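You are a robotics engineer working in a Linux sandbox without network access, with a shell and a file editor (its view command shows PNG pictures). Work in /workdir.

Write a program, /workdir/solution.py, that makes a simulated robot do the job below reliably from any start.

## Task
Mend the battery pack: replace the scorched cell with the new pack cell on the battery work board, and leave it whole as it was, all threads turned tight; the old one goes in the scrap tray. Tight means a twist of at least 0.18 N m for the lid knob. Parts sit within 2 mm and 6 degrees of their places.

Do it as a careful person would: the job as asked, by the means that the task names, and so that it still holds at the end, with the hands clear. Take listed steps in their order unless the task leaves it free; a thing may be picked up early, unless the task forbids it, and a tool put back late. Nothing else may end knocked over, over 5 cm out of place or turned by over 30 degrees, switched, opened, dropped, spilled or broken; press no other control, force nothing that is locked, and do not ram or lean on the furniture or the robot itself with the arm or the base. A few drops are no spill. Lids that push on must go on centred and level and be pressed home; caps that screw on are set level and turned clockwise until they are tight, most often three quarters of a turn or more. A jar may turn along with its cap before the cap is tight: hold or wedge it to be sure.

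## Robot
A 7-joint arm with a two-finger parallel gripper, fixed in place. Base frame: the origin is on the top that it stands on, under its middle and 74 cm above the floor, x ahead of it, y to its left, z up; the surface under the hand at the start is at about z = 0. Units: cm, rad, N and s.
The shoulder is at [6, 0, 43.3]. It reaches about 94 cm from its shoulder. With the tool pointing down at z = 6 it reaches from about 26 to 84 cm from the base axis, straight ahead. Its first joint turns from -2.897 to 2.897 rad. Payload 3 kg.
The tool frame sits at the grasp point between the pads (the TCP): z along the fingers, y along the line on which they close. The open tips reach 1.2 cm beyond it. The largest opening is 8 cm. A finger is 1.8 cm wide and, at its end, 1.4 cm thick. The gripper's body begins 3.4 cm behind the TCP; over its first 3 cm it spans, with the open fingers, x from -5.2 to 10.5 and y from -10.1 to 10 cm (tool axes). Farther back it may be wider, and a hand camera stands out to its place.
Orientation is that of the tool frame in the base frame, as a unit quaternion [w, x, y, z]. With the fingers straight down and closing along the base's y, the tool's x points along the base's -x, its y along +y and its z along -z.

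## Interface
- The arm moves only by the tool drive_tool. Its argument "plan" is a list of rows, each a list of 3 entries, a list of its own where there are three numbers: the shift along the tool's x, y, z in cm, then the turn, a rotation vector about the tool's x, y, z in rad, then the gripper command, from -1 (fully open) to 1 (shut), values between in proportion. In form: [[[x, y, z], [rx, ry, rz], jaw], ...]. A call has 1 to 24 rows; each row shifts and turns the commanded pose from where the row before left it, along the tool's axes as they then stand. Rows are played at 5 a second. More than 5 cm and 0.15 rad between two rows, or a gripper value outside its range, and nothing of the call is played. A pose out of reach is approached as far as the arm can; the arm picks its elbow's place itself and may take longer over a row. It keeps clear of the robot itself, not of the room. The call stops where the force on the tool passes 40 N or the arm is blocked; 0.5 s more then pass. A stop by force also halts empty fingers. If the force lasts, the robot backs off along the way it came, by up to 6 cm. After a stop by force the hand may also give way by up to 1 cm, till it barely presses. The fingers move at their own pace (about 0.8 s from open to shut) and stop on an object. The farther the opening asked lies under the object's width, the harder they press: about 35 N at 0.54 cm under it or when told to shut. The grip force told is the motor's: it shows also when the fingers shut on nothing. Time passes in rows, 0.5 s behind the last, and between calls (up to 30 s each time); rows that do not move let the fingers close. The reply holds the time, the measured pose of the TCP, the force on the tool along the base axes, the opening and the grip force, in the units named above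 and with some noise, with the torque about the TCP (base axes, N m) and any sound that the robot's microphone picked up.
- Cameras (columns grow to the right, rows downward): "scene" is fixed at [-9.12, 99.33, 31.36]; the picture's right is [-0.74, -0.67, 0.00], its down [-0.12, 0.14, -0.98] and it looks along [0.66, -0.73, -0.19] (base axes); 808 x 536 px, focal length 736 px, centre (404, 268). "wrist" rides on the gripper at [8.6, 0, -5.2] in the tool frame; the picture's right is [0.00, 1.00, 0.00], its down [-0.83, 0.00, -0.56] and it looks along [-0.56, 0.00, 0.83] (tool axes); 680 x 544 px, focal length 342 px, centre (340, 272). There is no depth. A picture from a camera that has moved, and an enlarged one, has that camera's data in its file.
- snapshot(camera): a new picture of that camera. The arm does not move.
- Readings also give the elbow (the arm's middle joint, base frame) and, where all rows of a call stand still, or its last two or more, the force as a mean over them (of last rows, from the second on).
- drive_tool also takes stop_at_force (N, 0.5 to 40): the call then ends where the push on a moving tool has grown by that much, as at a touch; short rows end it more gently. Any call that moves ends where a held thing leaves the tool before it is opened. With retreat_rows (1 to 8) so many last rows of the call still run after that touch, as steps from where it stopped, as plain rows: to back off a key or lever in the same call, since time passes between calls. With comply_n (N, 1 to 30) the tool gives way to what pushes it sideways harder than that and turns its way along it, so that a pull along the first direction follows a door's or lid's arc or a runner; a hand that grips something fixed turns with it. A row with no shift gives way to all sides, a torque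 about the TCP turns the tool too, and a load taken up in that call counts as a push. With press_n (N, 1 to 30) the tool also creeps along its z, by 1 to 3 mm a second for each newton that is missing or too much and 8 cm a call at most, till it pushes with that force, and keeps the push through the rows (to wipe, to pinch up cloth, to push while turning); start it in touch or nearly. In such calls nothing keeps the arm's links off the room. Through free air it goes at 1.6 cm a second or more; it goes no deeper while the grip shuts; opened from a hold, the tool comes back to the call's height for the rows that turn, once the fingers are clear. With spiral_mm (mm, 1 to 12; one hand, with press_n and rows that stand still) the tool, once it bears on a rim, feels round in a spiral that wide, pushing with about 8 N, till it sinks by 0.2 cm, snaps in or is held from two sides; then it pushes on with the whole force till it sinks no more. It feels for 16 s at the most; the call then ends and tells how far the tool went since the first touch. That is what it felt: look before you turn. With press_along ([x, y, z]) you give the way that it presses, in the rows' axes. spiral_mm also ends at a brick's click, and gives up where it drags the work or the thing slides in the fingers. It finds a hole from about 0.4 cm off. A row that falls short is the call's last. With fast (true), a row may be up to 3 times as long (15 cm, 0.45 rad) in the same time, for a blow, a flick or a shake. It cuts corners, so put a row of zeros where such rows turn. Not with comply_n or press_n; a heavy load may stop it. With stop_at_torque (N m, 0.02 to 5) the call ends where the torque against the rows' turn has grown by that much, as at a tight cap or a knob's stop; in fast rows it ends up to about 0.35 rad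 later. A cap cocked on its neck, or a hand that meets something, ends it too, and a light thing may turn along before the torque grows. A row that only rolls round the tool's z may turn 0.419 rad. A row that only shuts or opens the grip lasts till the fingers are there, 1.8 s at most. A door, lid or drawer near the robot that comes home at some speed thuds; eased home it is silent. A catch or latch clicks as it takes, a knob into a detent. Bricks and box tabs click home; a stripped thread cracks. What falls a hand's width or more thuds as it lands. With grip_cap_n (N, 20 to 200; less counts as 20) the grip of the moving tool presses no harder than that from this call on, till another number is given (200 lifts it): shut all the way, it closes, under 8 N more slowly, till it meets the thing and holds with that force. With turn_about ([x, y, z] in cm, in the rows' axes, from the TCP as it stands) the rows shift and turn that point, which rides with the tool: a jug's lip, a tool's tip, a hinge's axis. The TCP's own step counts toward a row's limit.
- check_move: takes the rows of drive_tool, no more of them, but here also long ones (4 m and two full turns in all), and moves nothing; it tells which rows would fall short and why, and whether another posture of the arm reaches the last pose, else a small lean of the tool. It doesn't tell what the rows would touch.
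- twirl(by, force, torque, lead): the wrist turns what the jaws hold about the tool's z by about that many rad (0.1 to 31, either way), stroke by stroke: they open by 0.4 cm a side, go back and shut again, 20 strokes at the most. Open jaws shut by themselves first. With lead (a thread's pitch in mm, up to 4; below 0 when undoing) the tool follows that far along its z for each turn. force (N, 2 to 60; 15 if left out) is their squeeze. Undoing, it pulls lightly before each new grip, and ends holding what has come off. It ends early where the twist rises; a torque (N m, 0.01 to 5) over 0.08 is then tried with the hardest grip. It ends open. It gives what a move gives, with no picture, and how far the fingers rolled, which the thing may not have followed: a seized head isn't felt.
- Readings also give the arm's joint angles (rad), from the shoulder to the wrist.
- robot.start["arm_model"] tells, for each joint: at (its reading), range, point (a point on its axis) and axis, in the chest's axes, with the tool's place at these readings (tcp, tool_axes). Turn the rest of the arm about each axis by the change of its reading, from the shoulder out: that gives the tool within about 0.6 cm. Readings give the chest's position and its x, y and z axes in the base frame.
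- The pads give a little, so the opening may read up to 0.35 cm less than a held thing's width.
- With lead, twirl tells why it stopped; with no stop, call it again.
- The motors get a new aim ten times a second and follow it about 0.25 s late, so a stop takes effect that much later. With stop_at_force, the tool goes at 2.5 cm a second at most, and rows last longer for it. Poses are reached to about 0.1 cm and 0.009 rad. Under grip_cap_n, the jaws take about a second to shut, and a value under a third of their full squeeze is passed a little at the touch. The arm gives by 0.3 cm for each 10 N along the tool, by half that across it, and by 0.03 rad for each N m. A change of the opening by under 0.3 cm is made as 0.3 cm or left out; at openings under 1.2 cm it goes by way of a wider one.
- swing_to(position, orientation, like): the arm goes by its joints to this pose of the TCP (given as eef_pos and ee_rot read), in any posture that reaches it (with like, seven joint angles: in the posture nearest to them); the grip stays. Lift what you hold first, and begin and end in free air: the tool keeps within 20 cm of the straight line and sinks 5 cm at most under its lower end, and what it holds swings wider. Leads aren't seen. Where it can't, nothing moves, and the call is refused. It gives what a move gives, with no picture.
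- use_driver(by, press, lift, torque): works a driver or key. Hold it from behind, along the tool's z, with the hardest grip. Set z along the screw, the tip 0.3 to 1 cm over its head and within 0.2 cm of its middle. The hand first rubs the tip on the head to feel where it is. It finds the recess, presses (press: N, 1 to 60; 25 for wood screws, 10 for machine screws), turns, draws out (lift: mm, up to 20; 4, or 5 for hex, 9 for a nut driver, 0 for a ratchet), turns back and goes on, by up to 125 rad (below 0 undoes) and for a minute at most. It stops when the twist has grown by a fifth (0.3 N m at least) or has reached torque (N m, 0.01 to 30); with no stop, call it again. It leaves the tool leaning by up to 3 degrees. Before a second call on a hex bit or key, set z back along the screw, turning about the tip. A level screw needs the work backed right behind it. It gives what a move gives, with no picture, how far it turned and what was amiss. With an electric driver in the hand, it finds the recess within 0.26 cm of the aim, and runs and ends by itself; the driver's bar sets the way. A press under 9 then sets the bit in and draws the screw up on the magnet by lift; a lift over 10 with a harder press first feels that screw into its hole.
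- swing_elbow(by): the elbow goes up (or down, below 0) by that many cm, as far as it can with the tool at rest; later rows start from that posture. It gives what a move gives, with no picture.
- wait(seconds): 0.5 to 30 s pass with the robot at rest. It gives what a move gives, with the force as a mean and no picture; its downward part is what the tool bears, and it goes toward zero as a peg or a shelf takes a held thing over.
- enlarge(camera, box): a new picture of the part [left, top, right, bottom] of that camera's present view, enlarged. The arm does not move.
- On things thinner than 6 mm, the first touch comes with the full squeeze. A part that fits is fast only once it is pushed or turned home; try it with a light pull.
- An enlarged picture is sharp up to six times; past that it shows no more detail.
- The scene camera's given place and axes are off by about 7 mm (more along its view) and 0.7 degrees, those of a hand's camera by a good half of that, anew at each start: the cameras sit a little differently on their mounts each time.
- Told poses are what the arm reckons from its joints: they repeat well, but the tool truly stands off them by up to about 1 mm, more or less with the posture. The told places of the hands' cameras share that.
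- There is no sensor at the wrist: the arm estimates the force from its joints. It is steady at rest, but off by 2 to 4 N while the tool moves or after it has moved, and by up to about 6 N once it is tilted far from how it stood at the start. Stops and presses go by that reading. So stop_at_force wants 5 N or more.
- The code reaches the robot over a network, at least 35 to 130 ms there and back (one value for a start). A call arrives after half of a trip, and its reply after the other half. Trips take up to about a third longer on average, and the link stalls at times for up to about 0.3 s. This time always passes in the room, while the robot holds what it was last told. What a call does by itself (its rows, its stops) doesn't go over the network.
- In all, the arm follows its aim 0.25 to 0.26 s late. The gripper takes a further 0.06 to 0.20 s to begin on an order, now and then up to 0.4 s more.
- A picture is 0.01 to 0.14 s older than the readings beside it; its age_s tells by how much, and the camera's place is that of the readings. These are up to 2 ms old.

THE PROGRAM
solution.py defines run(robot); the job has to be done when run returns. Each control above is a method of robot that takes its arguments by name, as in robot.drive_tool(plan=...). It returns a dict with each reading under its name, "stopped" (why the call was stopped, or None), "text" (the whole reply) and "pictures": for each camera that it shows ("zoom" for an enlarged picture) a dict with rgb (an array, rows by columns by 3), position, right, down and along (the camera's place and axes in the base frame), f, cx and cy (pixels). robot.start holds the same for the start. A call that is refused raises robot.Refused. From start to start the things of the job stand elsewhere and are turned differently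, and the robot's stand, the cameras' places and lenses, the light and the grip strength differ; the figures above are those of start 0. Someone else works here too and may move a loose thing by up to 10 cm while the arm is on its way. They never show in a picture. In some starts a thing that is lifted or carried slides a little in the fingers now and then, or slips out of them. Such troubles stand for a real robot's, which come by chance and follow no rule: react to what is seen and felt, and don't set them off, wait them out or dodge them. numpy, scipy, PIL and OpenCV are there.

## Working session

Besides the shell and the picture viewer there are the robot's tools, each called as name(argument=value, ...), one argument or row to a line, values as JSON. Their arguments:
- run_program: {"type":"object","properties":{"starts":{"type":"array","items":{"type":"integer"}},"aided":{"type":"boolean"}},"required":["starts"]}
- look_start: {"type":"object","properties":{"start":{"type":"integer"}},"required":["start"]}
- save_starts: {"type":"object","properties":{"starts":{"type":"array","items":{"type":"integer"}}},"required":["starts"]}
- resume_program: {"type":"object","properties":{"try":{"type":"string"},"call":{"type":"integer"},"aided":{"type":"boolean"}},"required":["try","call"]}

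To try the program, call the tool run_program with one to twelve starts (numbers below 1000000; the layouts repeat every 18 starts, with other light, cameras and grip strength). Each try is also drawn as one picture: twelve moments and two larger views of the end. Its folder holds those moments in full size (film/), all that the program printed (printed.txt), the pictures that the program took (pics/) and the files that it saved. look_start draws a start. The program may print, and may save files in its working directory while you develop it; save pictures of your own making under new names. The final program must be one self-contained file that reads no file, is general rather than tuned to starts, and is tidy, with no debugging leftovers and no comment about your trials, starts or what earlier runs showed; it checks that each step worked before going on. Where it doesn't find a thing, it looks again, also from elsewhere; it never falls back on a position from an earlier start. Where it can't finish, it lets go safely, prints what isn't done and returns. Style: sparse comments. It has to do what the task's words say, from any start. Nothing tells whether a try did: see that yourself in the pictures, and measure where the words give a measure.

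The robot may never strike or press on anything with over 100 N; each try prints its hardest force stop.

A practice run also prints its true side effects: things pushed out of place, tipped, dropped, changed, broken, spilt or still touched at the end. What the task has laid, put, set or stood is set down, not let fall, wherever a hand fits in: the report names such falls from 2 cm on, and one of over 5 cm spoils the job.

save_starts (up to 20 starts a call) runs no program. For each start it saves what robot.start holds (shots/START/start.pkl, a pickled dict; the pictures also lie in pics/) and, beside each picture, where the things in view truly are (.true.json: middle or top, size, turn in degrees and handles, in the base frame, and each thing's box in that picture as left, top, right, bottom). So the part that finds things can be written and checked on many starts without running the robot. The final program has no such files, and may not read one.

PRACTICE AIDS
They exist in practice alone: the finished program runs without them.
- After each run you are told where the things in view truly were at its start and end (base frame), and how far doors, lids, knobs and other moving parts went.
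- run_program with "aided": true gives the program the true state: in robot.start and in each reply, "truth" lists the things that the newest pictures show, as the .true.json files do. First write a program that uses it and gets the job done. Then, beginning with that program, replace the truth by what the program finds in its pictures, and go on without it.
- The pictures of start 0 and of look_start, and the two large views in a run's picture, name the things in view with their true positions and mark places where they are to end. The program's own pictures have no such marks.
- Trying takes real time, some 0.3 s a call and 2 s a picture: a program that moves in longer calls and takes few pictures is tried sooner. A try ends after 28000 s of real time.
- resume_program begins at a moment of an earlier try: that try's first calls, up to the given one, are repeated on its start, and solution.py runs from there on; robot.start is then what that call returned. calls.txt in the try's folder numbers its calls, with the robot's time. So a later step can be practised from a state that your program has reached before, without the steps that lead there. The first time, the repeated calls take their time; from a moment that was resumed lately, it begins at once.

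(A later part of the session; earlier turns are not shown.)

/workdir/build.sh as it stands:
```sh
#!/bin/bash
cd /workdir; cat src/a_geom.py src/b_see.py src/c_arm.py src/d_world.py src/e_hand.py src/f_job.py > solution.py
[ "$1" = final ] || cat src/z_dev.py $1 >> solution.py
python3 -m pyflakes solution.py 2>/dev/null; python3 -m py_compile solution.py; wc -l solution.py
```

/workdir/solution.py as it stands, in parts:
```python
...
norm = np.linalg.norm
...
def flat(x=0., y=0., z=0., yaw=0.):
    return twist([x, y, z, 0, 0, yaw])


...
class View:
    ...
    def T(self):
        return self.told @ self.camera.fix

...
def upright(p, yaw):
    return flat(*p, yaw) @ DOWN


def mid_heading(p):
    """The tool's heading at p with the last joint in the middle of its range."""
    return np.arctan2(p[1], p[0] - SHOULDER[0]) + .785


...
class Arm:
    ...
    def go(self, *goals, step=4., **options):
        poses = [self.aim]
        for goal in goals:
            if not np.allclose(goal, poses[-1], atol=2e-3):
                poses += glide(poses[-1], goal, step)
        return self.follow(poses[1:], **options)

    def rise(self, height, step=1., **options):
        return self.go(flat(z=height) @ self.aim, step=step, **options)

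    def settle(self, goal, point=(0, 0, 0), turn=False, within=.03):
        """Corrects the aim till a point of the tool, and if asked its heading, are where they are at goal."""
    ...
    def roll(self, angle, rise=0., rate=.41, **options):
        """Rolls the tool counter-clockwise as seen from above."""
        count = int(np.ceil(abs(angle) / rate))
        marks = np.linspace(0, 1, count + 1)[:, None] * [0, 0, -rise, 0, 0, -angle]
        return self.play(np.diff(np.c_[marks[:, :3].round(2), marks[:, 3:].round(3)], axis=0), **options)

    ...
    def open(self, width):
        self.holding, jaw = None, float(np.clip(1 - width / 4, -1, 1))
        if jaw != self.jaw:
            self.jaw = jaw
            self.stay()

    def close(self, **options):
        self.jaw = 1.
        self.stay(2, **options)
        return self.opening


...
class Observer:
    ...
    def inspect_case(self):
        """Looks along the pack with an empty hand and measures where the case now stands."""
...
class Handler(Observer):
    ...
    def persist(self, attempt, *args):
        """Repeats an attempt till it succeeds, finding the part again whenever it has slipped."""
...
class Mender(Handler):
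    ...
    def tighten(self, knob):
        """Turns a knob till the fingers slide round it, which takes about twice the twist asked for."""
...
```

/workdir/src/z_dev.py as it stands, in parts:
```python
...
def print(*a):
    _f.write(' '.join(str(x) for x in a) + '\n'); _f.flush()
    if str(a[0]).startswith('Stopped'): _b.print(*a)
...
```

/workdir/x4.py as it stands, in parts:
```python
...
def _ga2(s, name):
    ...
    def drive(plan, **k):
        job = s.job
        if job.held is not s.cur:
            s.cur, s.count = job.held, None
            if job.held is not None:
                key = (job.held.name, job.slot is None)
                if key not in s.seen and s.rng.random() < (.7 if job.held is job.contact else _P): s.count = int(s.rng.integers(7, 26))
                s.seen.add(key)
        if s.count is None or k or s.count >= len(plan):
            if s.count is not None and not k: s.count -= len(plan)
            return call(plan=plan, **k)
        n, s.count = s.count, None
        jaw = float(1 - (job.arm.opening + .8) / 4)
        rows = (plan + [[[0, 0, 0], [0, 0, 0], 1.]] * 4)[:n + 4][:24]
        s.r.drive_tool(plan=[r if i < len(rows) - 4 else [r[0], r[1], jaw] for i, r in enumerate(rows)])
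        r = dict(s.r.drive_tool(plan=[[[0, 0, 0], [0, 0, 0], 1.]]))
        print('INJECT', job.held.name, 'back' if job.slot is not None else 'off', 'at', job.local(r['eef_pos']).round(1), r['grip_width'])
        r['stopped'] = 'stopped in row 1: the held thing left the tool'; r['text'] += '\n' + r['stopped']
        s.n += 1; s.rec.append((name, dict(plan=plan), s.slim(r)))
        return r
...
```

View /workdir/v/c40.png

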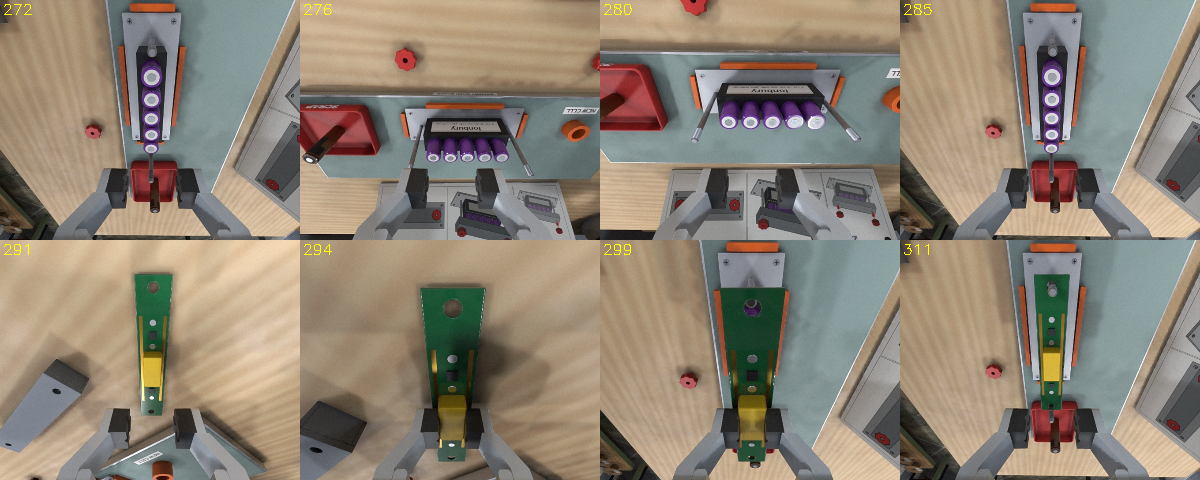

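```bash
cd /workdir && for s in 133 143; do echo == $s; awk '/^>> tighten/{p=1} p{print} /^<< tighten/{p=0}' runs/030_start$s/log.txt | grep -E "^(#|<<)" | grep -v "drive 1  .* g 3\.[89]\|drive 1  .* g 4\.\|swing" | sed -E 's/ e \[[^]]*\] \[([^]]*)\]/ rot[\1]/; s/\{.stop_at_torque.: 0.3\}/{tq}/; s/stopped in/STOP/' | cut -c1-165 | tail -34; done
```

```text
== 133
#511 snapshot 
#512 754.3 drive 4  [ 6.72  0.14 12.33] w-1.62 rot[-4.  1. 14.] F [0.6, 1.4, -0.1] 0.2 g 2.66 32.9 q7 0.298 
#513 755.5 drive 3  [ 6.72  0.14 12.33] w-1.63 rot[-2.  1.  7.] F [0.7, 3.5, -0.1] 0.11 g 2.66 33.1 q7 0.302 
#515 snapshot 
#517 759.6 drive 6  [ 6.7   0.19 16.84] w-1.64 rot[-2.  1. -1.] F [0.1, 0.7, 0.6] -0.02 g 4.14 0.2 q7 0.349 
<< tighten second lid knob True [  6.76   0.04  10.77 -38.27   0.  ] cpu 0.8
#527 773.8 drive 13  [-6.84 -0.07 16.52] w2.71 rot[2. 0. 5.] F [0.2, 1.3, 0.6] -0.02 g 4.14 0.0 q7 -3.381 
#528 774.8 drive 2  [-6.85 -0.07 15.41] w2.71 rot[2. 0. 3.] F [-0.9, 0.9, -0.1] 0.09 g 4.14 0.1 q7 -3.365 
#529 775.5 drive 1 {'stop_at_force': 14} [-6.87 -0.06 15.4 ] w2.71 rot[2. 0. 3.] F [-0.8, 1.0, 0.1] 0.06 g 4.14 0.0 q7 -3.365 
#530 snapshot 
<< measure first lid knob True [-6.81  0.08 10.77 21.63  0.  ] cpu 0.1
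#531 778.3 drive 10 {'stop_at_force': 10} [-6.88  0.02 12.41] w2.70 rot[3. 3. 1.] F [-0.5, 0.6, 2.0] 0.17 g 4.14 0.1 q7 -3.36 
#535 782.1 drive 2 {'grip_cap_n': 35} [-6.82  0.15 12.39] w2.70 rot[ 3.  3. -2.] F [-0.8, 0.5, 1.6] 0.07 g 2.66 33.1 q7 -3.356 
#536 788.6 drive 24 {tq} [-6.79  0.17 12.32] w-0.11 rot[ 1. -2.  7.] F [3.6, 1.3, 0.7] 0.12 g 2.66 33.8 q7 -1.148 
#537 792.4 drive 16 {tq} [-6.82  0.13 12.3 ] w-1.61 rot[  2.   3. 389.] F [1.3, 1.5, 1.2] 0.14 g 2.66 33.7 q7 0.147 STOP row 15: the torque grew by the amount asked;
#538 snapshot 
#539 793.9 drive 4  [-6.83  0.14 12.3 ] w-2.01 rot[-0. -2.  0.] F [-1.1, 0.9, 0.6] 0.0 g 2.66 33.6 q7 0.511 
#540 795.0 drive 3  [-6.83  0.14 12.3 ] w-2.01 rot[ 1. -0.  0.] F [-1.0, 0.8, 0.7] -0.04 g 2.66 33.9 q7 0.511 
#542 snapshot 
#544 799.1 drive 6  [-6.84  0.19 16.79] w-2.01 rot[ 1. -0.  0.] F [-0.3, 0.6, 0.6] -0.02 g 4.14 0.1 q7 0.627 
<< tighten first lid knob True [-6.82  0.09 10.77  5.16  0.  ] cpu 0.5
#555 819.0 drive 14  [ 6.77 -0.02 16.46] w2.70 rot[-3.  3. -2.] F [-0.6, 0.4, 0.5] -0.03 g 4.14 0.1 q7 -3.435 
#557 820.5 drive 1 {'stop_at_force': 14} [ 6.81 -0.04 15.31] w2.70 rot[-3.  3. -2.] F [-0.5, 1.8, 1.9] -0.05 g 4.14 0.1 q7 -3.431 
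#558 snapshot 
<< measure second lid knob True [ 6.79 -0.01 10.68  8.12  0.2 ] cpu 0.1
#559 823.2 drive 10 {'stop_at_force': 10} [ 6.78  0.07 12.23] w2.70 rot[-3.  3. -2.] F [-0.2, 1.6, 1.6] 0.03 g 4.14 0.2 q7 -3.4 
#567 829.9 drive 2 {'grip_cap_n': 35} [ 6.77  0.05 12.33] w2.70 rot[-1.  3. -2.] F [-0.1, 0.7, 1.1] -0.25 g 2.7 33.8 q7 -3.4 
#568 831.0 drive 24 {tq} [ 6.75  0.05 12.33] w2.58 rot[   3.    2. 2702.] F [-1.4, 1.3, 1.1] -0.27 g 2.66 32.1 q7 -3.293 STOP row 3: the torque grew by the amount as
#569 snapshot 
#570 832.5 drive 4  [ 6.76  0.07 12.32] w2.19 rot[0. 2. 9.] F [-1.4, 2.3, 0.8] 0.11 g 2.7 33.8 q7 -2.962 
#571 833.6 drive 3  [ 6.76  0.07 12.32] w2.19 rot[0. 2. 9.] F [-1.6, 2.0, 1.3] 0.04 g 2.7 33.9 q7 -2.962 
#573 snapshot 
#575 837.2 drive 6  [ 6.78  0.05 16.86] w2.18 rot[ 0.  2. -1.] F [-0.8, 0.3, 0.3] 0.06 g 3.88 0.0 q7 -2.969 
<< tighten second lid knob True [ 6.78 -0.03 10.68  7.63  0.2 ] cpu 0.4
== 143
#495 710.4 drive 1 {'stop_at_force': 14} [-6.85 -0.03 15.37] w2.70 rot[ 3. -2.  1.] F [1.3, 1.8, 2.1] 0.05 g 3.89 0.1 q7 -3.37 
#496 snapshot 
<< measure first lid knob True [-6.81  0.07 10.77 15.61  0.  ] cpu 0.2
#497 713.2 drive 10 {'stop_at_force': 10} [-6.86  0.   12.38] w2.70 rot[ 3. -2. -1.] F [0.0, 1.8, 2.4] 0.23 g 3.89 0.1 q7 -3.349 
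#512 725.0 drive 2 {'grip_cap_n': 35} [-6.85 -0.   12.32] w2.70 rot[ 3. -2. -1.] F [-1.9, 1.2, 1.4] 0.03 g 2.7 32.2 q7 -3.346 
#513 733.5 drive 24 {tq} [-6.87  0.02 12.29] w-0.11 rot[-0.  2.  9.] F [1.7, 2.8, 3.2] 0.01 g 2.69 31.2 q7 -1.044 
#514 737.0 drive 16 {tq} [-6.88 -0.03 12.29] w-1.12 rot[  0.  -0. 881.] F [-0.8, -0.8, 1.8] -0.11 g 2.65 30.9 q7 -0.18 STOP row 9: the torque grew by the amount aske
#515 snapshot 
#516 738.5 drive 4  [-6.86  0.01 12.29] w-1.51 rot[ 0.  0. 10.] F [0.4, 0.1, 3.7] 0.18 g 2.65 30.2 q7 0.169 
#517 739.7 drive 3  [-6.86  0.01 12.29] w-1.51 rot[0. 0. 8.] F [-0.1, 1.0, 3.6] 0.12 g 2.65 30.1 q7 0.171 
#519 snapshot 
#520 744.3 drive 11  [-6.84  0.   12.23] w2.71 rot[-1.  4. 12.] F [0.6, 2.0, 1.0] 0.04 g 3.85 0.0 q7 -3.323 
#522 746.4 drive 2 {'grip_cap_n': 35} [-6.9   0.03 12.34] w2.70 rot[-0.  2.  4.] F [0.2, 0.5, 2.4] 0.07 g 2.65 32.2 q7 -3.316 
#523 747.6 drive 24 {tq} [-6.87  0.02 12.34] w2.52 rot[   3.    1. 2645.] F [-0.1, 1.8, 3.4] -0.2 g 2.65 32.3 q7 -3.189 STOP row 3: the torque grew by the amount ask
#524 snapshot 
#525 749.1 drive 4  [-6.86  0.   12.33] w2.13 rot[0. 0. 5.] F [-0.7, 1.9, 2.1] -0.04 g 2.68 33.8 q7 -2.862 
#526 750.2 drive 3  [-6.86  0.   12.33] w2.13 rot[0. 0. 5.] F [-0.7, 2.1, 2.2] -0.08 g 2.67 33.1 q7 -2.862 
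#528 snapshot 
#530 753.9 drive 6  [-6.85  0.02 16.87] w2.13 rot[0. 0. 5.] F [0.2, -0.2, 2.7] -0.12 g 3.87 0.0 q7 -2.864 
<< tighten first lid knob True [-6.78  0.01 10.77  1.15  0.  ] cpu 0.9
#539 764.9 drive 12  [ 6.83 -0.04 16.5 ] w2.70 rot[ 3. -1.  4.] F [0.9, 1.5, 2.6] -0.04 g 3.87 0.0 q7 -3.355 
#540 765.8 drive 2  [ 6.86 -0.02 15.32] w2.70 rot[ 3. -1.  2.] F [-2.3, 2.1, 1.7] 0.03 g 3.87 0.0 q7 -3.348 
#541 766.6 drive 1 {'stop_at_force': 14} [ 6.86 -0.05 15.32] w2.70 rot[ 3. -1.  2.] F [-2.5, 3.3, 1.2] 0.04 g 3.87 0.0 q7 -3.349 
#542 snapshot 
<< measure second lid knob True [  6.83  -0.06  10.72 -12.25   0.32] cpu 0.2
#543 769.3 drive 10 {'stop_at_force': 10} [ 6.83 -0.01 12.34] w2.70 rot[ 3. -1.  1.] F [-0.6, 3.7, 3.4] 0.1 g 3.87 0.1 q7 -3.337 
#558 781.3 drive 2 {'grip_cap_n': 35} [ 6.81 -0.08 12.31] w2.70 rot[ 1. -2.  1.] F [-1.2, 1.1, 4.0] 0.07 g 2.7 32.1 q7 -3.335 
#559 783.0 drive 24 {tq} [ 6.82 -0.11 12.31] w2.43 rot[  -5.   -2. 2551.] F [0.4, -0.3, 2.3] -0.04 g 2.67 30.5 q7 -3.115 STOP row 4: the torque grew by the amount as
#560 snapshot 
#561 784.5 drive 4  [ 6.79 -0.14 12.3 ] w2.04 rot[1. 2. 3.] F [-0.4, 0.3, 3.6] 0.09 g 2.68 31.1 q7 -2.77 
#562 785.7 drive 3  [ 6.79 -0.14 12.3 ] w2.04 rot[1. 2. 3.] F [-0.6, 0.7, 3.6] -0.01 g 2.67 30.6 q7 -2.77 
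#564 snapshot 
#566 789.5 drive 6  [ 6.81 -0.13 16.84] w2.03 rot[1. 2. 1.] F [1.5, 1.3, 2.5] -0.06 g 3.87 0.0 q7 -2.768 
<< tighten second lid knob True [  6.84  -0.1   10.72 -10.94   0.32] cpu 0.6
```

```bash
cd /workdir && cat > x8.py <<'E'

def run(robot):
    arm = Arm(robot); arm.jaw = 1 - arm.opening / 4
    def knobs():
        return [t for t in robot.snapshot(camera='wrist')['truth'] if t['name'] == 'lid knob']
    def torque(n=8):
        v = []
        for _ in range(n):
            arm.reply = robot.wait(seconds=.5); v.append(arm.reply['ft_torque'][2])
        return np.mean(v)
    for k in knobs():
        p = np.array([*k['centre'][:2], 12.3])
        def yaw():
            return min(knobs(), key=lambda t: norm(np.array(t['centre'][:2]) - p[:2]))['yaw']
        tool = upright(p, mid_heading(p))
        arm.open(4); arm.go(flat(z=6) @ tool, step=2); arm.go(tool, step=.5, stop_at_force=12); arm.settle(tool)
        for way in (-1, 1):
            arm.roll(-way * .06, 0, .02); arm.roll(way * .06, 0, .02)
            free, y0 = torque(), yaw()
            arm.close(grip_cap_n=200); out = []
            for i in range(10):
                arm.roll(way * .015, 0, .015)
                out.append('%.2f' % (-way * (torque(5) - free)))
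            print('cw ' if way < 0 else 'ccw', 'grip', arm.reply['grip_force'], 'torque', ' '.join(out), '| knob yaw', y0, '->', yaw())
            arm.open(4)
        arm.rise(6)
E
cat old/final_031.py x8.py > solution.py; tail -1 runs/031_start43/calls.txt; tail -1 runs/031_start46/calls.txt
```

```text
580 835.0 s drive_tool
581 878.8 s drive_tool
```

resume_program(
  try="031_start43",
  call=580,
  aided=true,
)

```text
start 43: the program ran to its end; ended at 1167 s after 318 calls; force stops 0; side effects: none; picture: runs/032_start43/film.png
truly, at the start (base frame, cm): pack cell middle [50.6, 16.9, 5.4], turned 45.0 degrees; pack cell middle [52.1, 18.4, 5.4], turned 45.0 degrees; pack cell middle [53.6, 19.9, 5.4], turned 45.0 degrees; pack cell middle [56.8, 9.4, 3.3], turned -126.0 degrees; pack cell middle [56.6, 23.0, 5.4], turned 45.0 degrees; pack lid middle [53.6, 19.9, 9.6], turned 45.0 degrees; lid knob middle [48.8, 15.1, 11.4], turned 45.0 degrees; lid knob middle [58.4, 24.7, 11.4], turned 45.0 degrees; scorched cell middle [55.1, 21.5, 5.4], turned 45.0 degrees; scrap top [67.5, 35.0, 1.8], turned 45.0 degrees; cell case middle [53.6, 19.9, 6.4], turned 45.0 degrees; battery work board middle [50.1, 23.5, 1.6], turned 45.0 degrees
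truly, at the end (base frame, cm): pack cell middle [50.5, 16.9, 5.5], turned 44.0 degrees; pack cell middle [52.1, 18.4, 5.5], turned 48.0 degrees; pack cell middle [53.6, 19.9, 5.4], turned 46.0 degrees; pack cell middle [55.1, 21.5, 5.4], turned -165.0 degrees; pack cell middle [56.6, 22.9, 5.4], turned 46.0 degrees; pack lid middle [53.5, 19.9, 9.6], turned 45.0 degrees; lid knob middle [48.8, 15.1, 11.5], turned -114.0 degrees; lid knob middle [58.4, 24.7, 11.4], turned 115.0 degrees; scorched cell middle [67.5, 35.0, 5.1], turned 46.0 degrees; scrap top [67.5, 35.0, 1.8], turned 45.0 degrees; cell case middle [53.6, 19.9, 6.4], turned 45.0 degrees; battery work board middle [50.1, 23.5, 1.6], turned 45.0 degrees; scrap tray middle [67.5, 35.0, 2.5], turned 45.0 degrees; battery pack leaflet middle [33.3, 39.7, 13.3], turned 50.0 degrees
cw  grip 32.6 torque 0.27 0.27 0.23 0.25 0.28 0.21 0.22 0.24 0.19 0.12 | knob yaw -123.0 -> -123.0
ccw grip 32.9 torque -0.01 0.00 -0.08 -0.09 -0.08 -0.10 -0.02 -0.05 -0.02 0.01 | knob yaw -123.0 -> -114.0
cw  grip 33.0 torque 0.18 0.25 0.26 0.28 0.29 0.27 0.30 0.34 0.33 0.32 | knob yaw 115.0 -> 110.0
ccw grip 32.3 torque 0.04 0.05 0.04 0.05 0.04 0.04 0.03 0.03 0.12 0.11 | knob yaw 110.0 -> 115.0
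```

resume_program(
  try="031_start46",
  call=581,
  aided=true,
)

```text
start 46: the program ran to its end; ended at 1214 s after 312 calls; force stops 0; side effects: none; picture: runs/033_start46/film.png
truly, at the start (base frame, cm): pack cell middle [61.2, 13.4, 5.4], turned 45.0 degrees; pack cell middle [62.7, 14.9, 5.4], turned 45.0 degrees; pack cell middle [64.2, 16.4, 5.4], turned 45.0 degrees; pack cell middle [57.0, 0.3, 3.3], turned 19.0 degrees; pack cell middle [67.2, 19.4, 5.4], turned 45.0 degrees; pack lid middle [64.2, 16.4, 9.6], turned 45.0 degrees; lid knob middle [59.4, 11.6, 11.4], turned 45.0 degrees; lid knob middle [69.0, 21.2, 11.4], turned 45.0 degrees; scorched cell middle [65.7, 17.9, 5.4], turned 45.0 degrees; scrap top [74.1, 29.8, 1.8], turned 116.0 degrees; battery pack leaflet middle [44.8, 37.1, 13.3], turned 39.0 degrees; battery work board middle [60.7, 19.9, 1.6], turned 45.0 degrees
truly, at the end (base frame, cm): pack cell middle [61.2, 13.3, 5.5], turned 48.0 degrees; pack cell middle [62.7, 14.9, 5.5], turned 47.0 degrees; pack cell middle [64.2, 16.4, 5.4], turned 46.0 degrees; pack cell middle [65.7, 17.9, 5.4], turned 36.0 degrees; pack cell middle [67.2, 19.4, 5.4], turned 47.0 degrees; pack lid middle [64.1, 16.4, 9.6], turned 45.0 degrees; lid knob middle [59.4, 11.6, 11.5], turned 145.0 degrees; lid knob middle [69.0, 21.2, 11.4], turned 153.0 degrees; scorched cell middle [73.9, 29.8, 5.1], turned 27.0 degrees; scrap top [74.1, 29.8, 1.8], turned 116.0 degrees; cell case middle [64.2, 16.4, 6.4], turned 45.0 degrees; scrap tray middle [74.1, 29.8, 2.5], turned 116.0 degrees; battery work board middle [60.7, 19.9, 1.6], turned 45.0 degrees; battery pack leaflet middle [44.8, 37.1, 13.3], turned 39.0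 degrees
cw  grip 35.8 torque 0.24 0.52 0.51 0.44 0.44 0.44 0.45 0.42 0.38 0.37 | knob yaw 136.0 -> 136.0
ccw grip 36.5 torque 0.04 0.02 0.01 0.01 0.04 0.02 0.04 0.03 0.02 0.03 | knob yaw 136.0 -> 144.0
cw  grip 36.1 torque 0.23 0.23 0.24 0.21 0.22 0.28 0.23 0.27 0.23 0.28 | knob yaw 148.0 -> 146.0
ccw grip 36.0 torque 0.07 0.07 0.06 0.08 0.08 0.12 0.10 0.09 0.10 0.10 | knob yaw 146.0 -> 153.0
```

```bash
cd /workdir && ./build.sh final && cmp solution.py old/final_031.py && echo restored
```

```text
1838 solution.py
restored
```

```bash
cd /workdir && head -4 runs/031_start43/calls.txt && head -3 runs/030_start143/calls.txt && cat > x9.py <<'E'

def run(robot):
    m = Mender(robot); m.persist(m.survey)
    def yaws():
        m.inspect_case()
        ks = [t for t in robot.snapshot(camera='wrist')['truth'] if t['name'] == 'lid knob']
        return [min(ks, key=lambda t: norm(np.array(t['centre'][:2]) - k.T[:2, 3]))['yaw'] for k in m.knobs]
    print('as found', yaws())
    for i in (1, 0, 1):
        ok = m.tighten(m.knobs[i]); print('tightened', i, ok, yaws())
    m.arm.close(); print('grip', m.arm.reply['grip_force'])
E
cat old/final_031.py x9.py > solution.py
```

```text
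1 1.8 s drive_tool
2 1.9 s snapshot
3 6.1 s drive_tool
4 6.2 s snapshot
1 1.6 s drive_tool
2 1.6 s snapshot
3 5.0 s drive_tool
```

```bash
cd /workdir && ls && cat x9.py | head -80 && cmp solution.py old/final_031.py; wc -l solution.py old/final_031.py
```

```text
__pycache__
b1.py
b2.py
b3.py
b4.py
b5.py
b6.py
b7.py
b8.py
bm.py
build.sh
cams.pkl
cap.py
cap2.py
chk.py
dv.py
ed.py
ev.py
lg.sh
mkres.py
mont.py
old
pics
pr.py
rp.py
runs
seg.sh
shots
solution.py
src
st.py
start0
stuck.py
t1.py
t10.py
t11.py
t12.py
t13.py
t14.py
t15.py
t16.py
t17.py
t18.py
t19.py
t2.py
t20.py
t21.py
t22.py
t23.py
t24.py
t25.py
t26.py
t27.py
t28.py
t29.py
t3.py
t4.py
t5.py
t6.py
t7.py
t8.py
t9.py
tr.py
v
world.py
x1.py
x2.py
x3.py
x4.py
x5.py
x6.py
x7.py
x8.py
x9.py
xlib.py

def run(robot):
    m = Mender(robot); m.persist(m.survey)
    def yaws():
        m.inspect_case()
        ks = [t for t in robot.snapshot(camera='wrist')['truth'] if t['name'] == 'lid knob']
        return [min(ks, key=lambda t: norm(np.array(t['centre'][:2]) - k.T[:2, 3]))['yaw'] for k in m.knobs]
    print('as found', yaws())
    for i in (1, 0, 1):
        ok = m.tighten(m.knobs[i]); print('tightened', i, ok, yaws())
    m.arm.close(); print('grip', m.arm.reply['grip_force'])
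  1849 solution.py
  1838 old/final_031.py
  3687 totalcmp: EOF on ‘old/final_031.py’ after byte 87681, line 1838
```

```bash
cd /workdir && grep -n "def tighten" -A90 src/f_job.py | head -160
```

```text
120:    def tighten(self, knob):
121-        """Turns a knob till the fingers slide round it, which takes about twice the twist asked for."""
122-        arm = self.arm
123-        if not self.reach_knob(knob, STROKE / 2):
124-            return False
125-        for _ in range(10):
126-            if wrist_turn(arm.aim) < -1.5:
127-                arm.roll(STROKE / 2 - wrist_turn(arm.aim))
128-            arm.settle(knob.T @ flat(z=KNOB.holds[0]))
129-            if not self.grip_knob(knob, grip_cap_n=35):
130-                return False
131-            if arm.roll(-2 - wrist_turn(arm.aim), 0, .12, stop_at_torque=.3):
132-                arm.open(KNOB.width + 1.2)
133-                continue
134-            self.align_lobes(knob, [arm.look()])
135-            before = heading(knob.T)
136-            arm.roll(-.4, 0, .1)
137-            arm.stay(3)
138-            arm.open(KNOB.width + 1.2)
139-            seen = self.align_lobes(knob, [arm.look()]) > .5
140-            if seen and -wrap(heading(knob.T) - before + .25, TURN / 8) + .25 < .2:
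141-                self.let_go(KNOB.width)
142-                return True
143-        self.let_go(KNOB.width)
144-        return False
145-
146-    def fasten(self, knob, x):
147-        if self.on_stud(knob) and self.tighten(knob) and self.sits(knob, x, KNOB_SEAT):
148-            return True
149-        self.persist(self.screw_on, knob, x)
150-        return False
151-
152-    # Cells
153-
154-    def find_scorched(self):
155-        """Notes the slot whose cell has no white ring."""
156-        view = self.inspect_case()
157-        rings = [apply(self.seat(x, CELL_SEAT), lift(circle(.53), 6.45)) for x in SLOTS]
158-        whiteness = [np.median(sample(view.rgb, view.project(ring)).min(1)) for ring in rings]
159-        darkest, second = np.argsort(whiteness)[:2]
160-        if whiteness[darkest] > .5 * whiteness[second]:
161-            self.view_of(self.case.T[:3, 3], 20, heading(self.arm.aim) + np.pi)
162-            return False
163-        self.slot = SLOTS[darkest]
164-        self.cells = [Body(CELL, self.seat(x, CELL_SEAT)) for x in SLOTS if x != self.slot]
165-        self.old.T = self.seat(self.slot, CELL_SEAT)
166-        return True
167-
168-    def scrap(self):
169-        if not self.measure(self.tray, [self.view_of(self.tray.middle, 20, heading(self.arm.aim))]):
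170-            self.search(self.tray)
171-        if self.pick(self.old, self.free_places(self.old)) is not None:
172-            self.park()
173-        return self.in_tray(self.old.middle)
174-
175-    def renew(self):
176-        return self.mount(self.new, self.slot, CELL_SEAT, SLOT_RIM)
177-
178-    # Putting parts in
179-
180-    def lower_on(self, seat, entry, feel):
181-        """Lowers the held part to its seat, which it first meets with its foot at the height entry."""
182-        arm, shape = self.arm, self.held.shape
183-        tool, depth = seat @ inv(self.grip), entry + .25 - seat[2, 3]
184-        if not arm.go(flat(z=depth + 1) @ tool, flat(z=depth) @ tool, step=.8, stop_at_force=10):
185-            return False
186-        arm.settle(flat(z=depth) @ tool, self.grip[:3, 3], turn=shape.order == 1)
187-
188-        def left():
189-            return (arm.pose @ self.grip)[2, 3] - seat[2, 3]
190-
191-        arm.rise(-left() - .1, step=.3, stop_at_force=9)
192-        if left() < (.12 if shape is KNOB else .4):
193-            return True
194-        if left() > depth - .7:
195-            if not feel:
196-                return False
197-            arm.stay(10, press_n=8, spiral_mm=2)
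198-        arm.rise(-left() - .1, step=.3, stop_at_force=9)
199-        return left() < (.3 if shape is KNOB else .4)
200-
201-    def insert(self, seat, entry):
202-        """Brings the held part to its seat; where it does not go in, parks it."""
203-        arm, part = self.arm, self.held
204-        place, hover = inv(self.case.T) @ seat, max(entry, CONTACT_SEAT) + 1.2 - seat[2, 3]
205-        aside = flat(y=-2.3 * (part is self.new), z=hover)
206-        for attempt in range(4):
207-            if not self.travel(self.case.T @ aside @ place @ inv(self.grip)):
208-                break
209-            view = self.check_grip()
210-            if attempt:
```

resume_program(
  try="031_start43",
  call=1,
  aided=true,
)

```text
start 43: the program ran to its end; ended at 184 s after 170 calls; force stops 0; side effects: none; picture: runs/034_start43/film.png
truly, at the start (base frame, cm): pack cell middle [50.6, 16.9, 5.4], turned 45.0 degrees; pack cell middle [52.1, 18.4, 5.4], turned 45.0 degrees; pack cell middle [53.6, 19.9, 5.4], turned 45.0 degrees; pack cell middle [56.8, 9.4, 3.3], turned -126.0 degrees; pack cell middle [56.6, 23.0, 5.4], turned 45.0 degrees; pack lid middle [53.6, 19.9, 9.6], turned 45.0 degrees; lid knob middle [48.8, 15.1, 11.4], turned 45.0 degrees; lid knob middle [58.4, 24.7, 11.4], turned 45.0 degrees; scorched cell middle [55.1, 21.5, 5.4], turned 45.0 degrees; scrap top [67.5, 35.0, 1.8], turned 45.0 degrees; cell case middle [53.6, 19.9, 6.4], turned 45.0 degrees; battery work board middle [50.1, 23.5, 1.6], turned 45.0 degrees
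truly, at the end (base frame, cm): pack cell middle [50.5, 16.9, 5.4], turned 45.0 degrees; pack cell middle [52.0, 18.4, 5.4], turned 45.0 degrees; pack cell middle [53.6, 19.9, 5.4], turned 45.0 degrees; pack cell middle [56.8, 9.4, 3.3], turned -126.0 degrees; pack cell middle [56.6, 23.0, 5.4], turned 45.0 degrees; pack lid middle [53.5, 20.0, 9.6], turned 45.0 degrees; lid knob middle [48.7, 15.2, 11.4], turned 10.0 degrees; lid knob middle [58.4, 24.7, 11.4], turned -72.0 degrees; scorched cell middle [55.1, 21.4, 5.4], turned 45.0 degrees; scrap top [67.5, 35.0, 1.8], turned 45.0 degrees; cell case middle [53.6, 19.9, 6.4], turned 45.0 degrees; battery work board middle [50.1, 23.5, 1.6], turned 45.0 degrees; scrap tray middle [67.5, 35.0, 2.5], turned 45.0 degrees; battery pack leaflet middle [33.3, 39.7, 13.3], turned 50.0 degrees
as found [45.0, 45.0]
tightened 1 True [45.0, -71.0]
tightened 0 True [10.0, -70.0]
tightened 1 True [10.0, -72.0]
grip 19.3
```

```bash
cd /workdir && ls runs | tail -20; cat x8.py
```

```text
030_start136
030_start139
030_start141
030_start142
030_start143
031_start36
031_start37
031_start38
031_start39
031_start40
031_start41
031_start42
031_start43
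031_start44
031_start45
031_start46
031_start47
032_start43
033_start46
034_start43

def run(robot):
    arm = Arm(robot); arm.jaw = 1 - arm.opening / 4
    def knobs():
        return [t for t in robot.snapshot(camera='wrist')['truth'] if t['name'] == 'lid knob']
    def torque(n=8):
        v = []
        for _ in range(n):
            arm.reply = robot.wait(seconds=.5); v.append(arm.reply['ft_torque'][2])
        return np.mean(v)
    for k in knobs():
        p = np.array([*k['centre'][:2], 12.3])
        def yaw():
            return min(knobs(), key=lambda t: norm(np.array(t['centre'][:2]) - p[:2]))['yaw']
        tool = upright(p, mid_heading(p))
        arm.open(4); arm.go(flat(z=6) @ tool, step=2); arm.go(tool, step=.5, stop_at_force=12); arm.settle(tool)
        for way in (-1, 1):
            arm.roll(-way * .06, 0, .02); arm.roll(way * .06, 0, .02)
            free, y0 = torque(), yaw()
            arm.close(grip_cap_n=200); out = []
            for i in range(10):
                arm.roll(way * .015, 0, .015)
                out.append('%.2f' % (-way * (torque(5) - free)))
            print('cw ' if way < 0 else 'ccw', 'grip', arm.reply['grip_force'], 'torque', ' '.join(out), '| knob yaw', y0, '->', yaw())
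            arm.open(4)
        arm.rise(6)
```

resume_program(
  try="031_start46",
  call=1,
  aided=true,
)

```text
start 46: the program ran to its end; ended at 169 s after 146 calls; force stops 0; side effects: none; picture: runs/035_start46/film.png
truly, at the start (base frame, cm): pack cell middle [61.2, 13.4, 5.4], turned 45.0 degrees; pack cell middle [62.7, 14.9, 5.4], turned 45.0 degrees; pack cell middle [64.2, 16.4, 5.4], turned 45.0 degrees; pack cell middle [57.0, 0.3, 3.3], turned 19.0 degrees; pack cell middle [67.2, 19.4, 5.4], turned 45.0 degrees; pack lid middle [64.2, 16.4, 9.6], turned 45.0 degrees; lid knob middle [59.4, 11.6, 11.4], turned 45.0 degrees; lid knob middle [69.0, 21.2, 11.4], turned 45.0 degrees; scorched cell middle [65.7, 17.9, 5.4], turned 45.0 degrees; scrap top [74.1, 29.8, 1.8], turned 116.0 degrees; battery pack leaflet middle [44.8, 37.1, 13.3], turned 39.0 degrees; battery work board middle [60.7, 19.9, 1.6], turned 45.0 degrees
truly, at the end (base frame, cm): pack cell middle [61.1, 13.4, 5.4], turned 45.0 degrees; pack cell middle [62.6, 14.9, 5.4], turned 45.0 degrees; pack cell middle [64.2, 16.4, 5.4], turned 45.0 degrees; pack cell middle [57.0, 0.3, 3.3], turned 19.0 degrees; pack cell middle [67.2, 19.4, 5.4], turned 45.0 degrees; pack lid middle [64.2, 16.4, 9.6], turned 45.0 degrees; lid knob middle [59.3, 11.6, 11.4], turned 9.0 degrees; lid knob middle [69.0, 21.2, 11.4], turned -71.0 degrees; scorched cell middle [65.7, 17.9, 5.4], turned 45.0 degrees; scrap top [74.1, 29.8, 1.8], turned 116.0 degrees; cell case middle [64.2, 16.4, 6.4], turned 45.0 degrees; battery work board middle [60.7, 19.9, 1.6], turned 45.0 degrees; scrap tray middle [74.1, 29.8, 2.5], turned 116.0 degrees; battery pack leaflet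 middle [44.8, 37.1, 13.3], turned 39.0 degrees
as found [45.0, 45.0]
tightened 1 True [45.0, -70.0]
tightened 0 True [8.0, -70.0]
tightened 1 True [9.0, -71.0]
grip 27.8
```

resume_program(
  try="030_start143",
  call=1,
  aided=true,
)

```text
start 143: the program ran to its end; ended at 162 s after 143 calls; force stops 0; side effects: none; picture: runs/036_start143/film.png
truly, at the start (base frame, cm): pack cell middle [61.2, 6.3, 5.4], turned 45.0 degrees; pack cell middle [62.7, 7.8, 5.4], turned 45.0 degrees; pack cell middle [64.2, 9.4, 5.4], turned 45.0 degrees; pack cell middle [53.4, -4.9, 4.7], turned 30.0 degrees; pack cell middle [67.2, 12.4, 5.4], turned 45.0 degrees; pack lid middle [64.2, 9.4, 9.6], turned 45.0 degrees; lid knob middle [59.4, 4.5, 11.4], turned 45.0 degrees; lid knob middle [69.0, 14.2, 11.4], turned 45.0 degrees; scorched cell middle [65.7, 10.9, 5.4], turned 45.0 degrees; scrap top [78.1, 24.4, 1.8], turned 45.0 degrees; cell case middle [64.2, 9.4, 6.4], turned 45.0 degrees; battery work board middle [60.7, 12.9, 1.6], turned 45.0 degrees; battery pack leaflet middle [43.9, 28.2, 13.3], turned 50.0 degrees
truly, at the end (base frame, cm): pack cell middle [61.1, 6.3, 5.4], turned 45.0 degrees; pack cell middle [62.6, 7.8, 5.4], turned 45.0 degrees; pack cell middle [64.2, 9.4, 5.4], turned 45.0 degrees; pack cell middle [53.4, -4.9, 4.7], turned 30.0 degrees; pack cell middle [67.2, 12.4, 5.4], turned 45.0 degrees; pack lid middle [64.2, 9.4, 9.6], turned 45.0 degrees; lid knob middle [59.3, 4.6, 11.4], turned 16.0 degrees; lid knob middle [69.0, 14.1, 11.4], turned -61.0 degrees; scorched cell middle [65.7, 10.9, 5.4], turned 45.0 degrees; scrap top [78.1, 24.4, 1.8], turned 45.0 degrees; cell case middle [64.2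, 9.3, 6.4], turned 45.0 degrees; battery work board middle [60.7, 12.9, 1.6], turned 45.0 degrees; scrap tray middle [78.1, 24.4, 2.5], turned 45.0 degrees; battery pack leaflet middle [43.9, 28.2, 13.3], turned 50.0 degrees
as found [45.0, 45.0]
tightened 1 True [45.0, -61.0]
tightened 0 True [16.0, -60.0]
tightened 1 True [16.0, -61.0]
grip 0.0
```

```bash
cd /workdir && ./build.sh final && cmp solution.py old/final_031.py && echo same && wc -l solution.py && grep -n "truth\|open(\|pickle\|print(" solution.py | grep -v "arm.open\|self.open\|def open"
```

```text
1838 solution.py
same
1838 solution.py
1060:    def footprint(self, body, margin):
1304:        taken = np.any([self.footprint(other, 6 if other in (self.new, self.tray) else 3)
1308:            outline = self.footprint(Body(shape, self.bench.T @ flat(yaw=yaw) @ release), 1)
1367:                self.ground[self.footprint(body, 7)] = np.nan
1505:            self.ground[self.footprint(Body(body.shape, goal), 2)] = np.nan
1535:            self.ground[self.footprint(self.lid, 3)] = np.nan
1837:        print(f'Stopped: {trouble}. Not done:', '; '.join(dict.fromkeys(step[0] for step in steps)))
```

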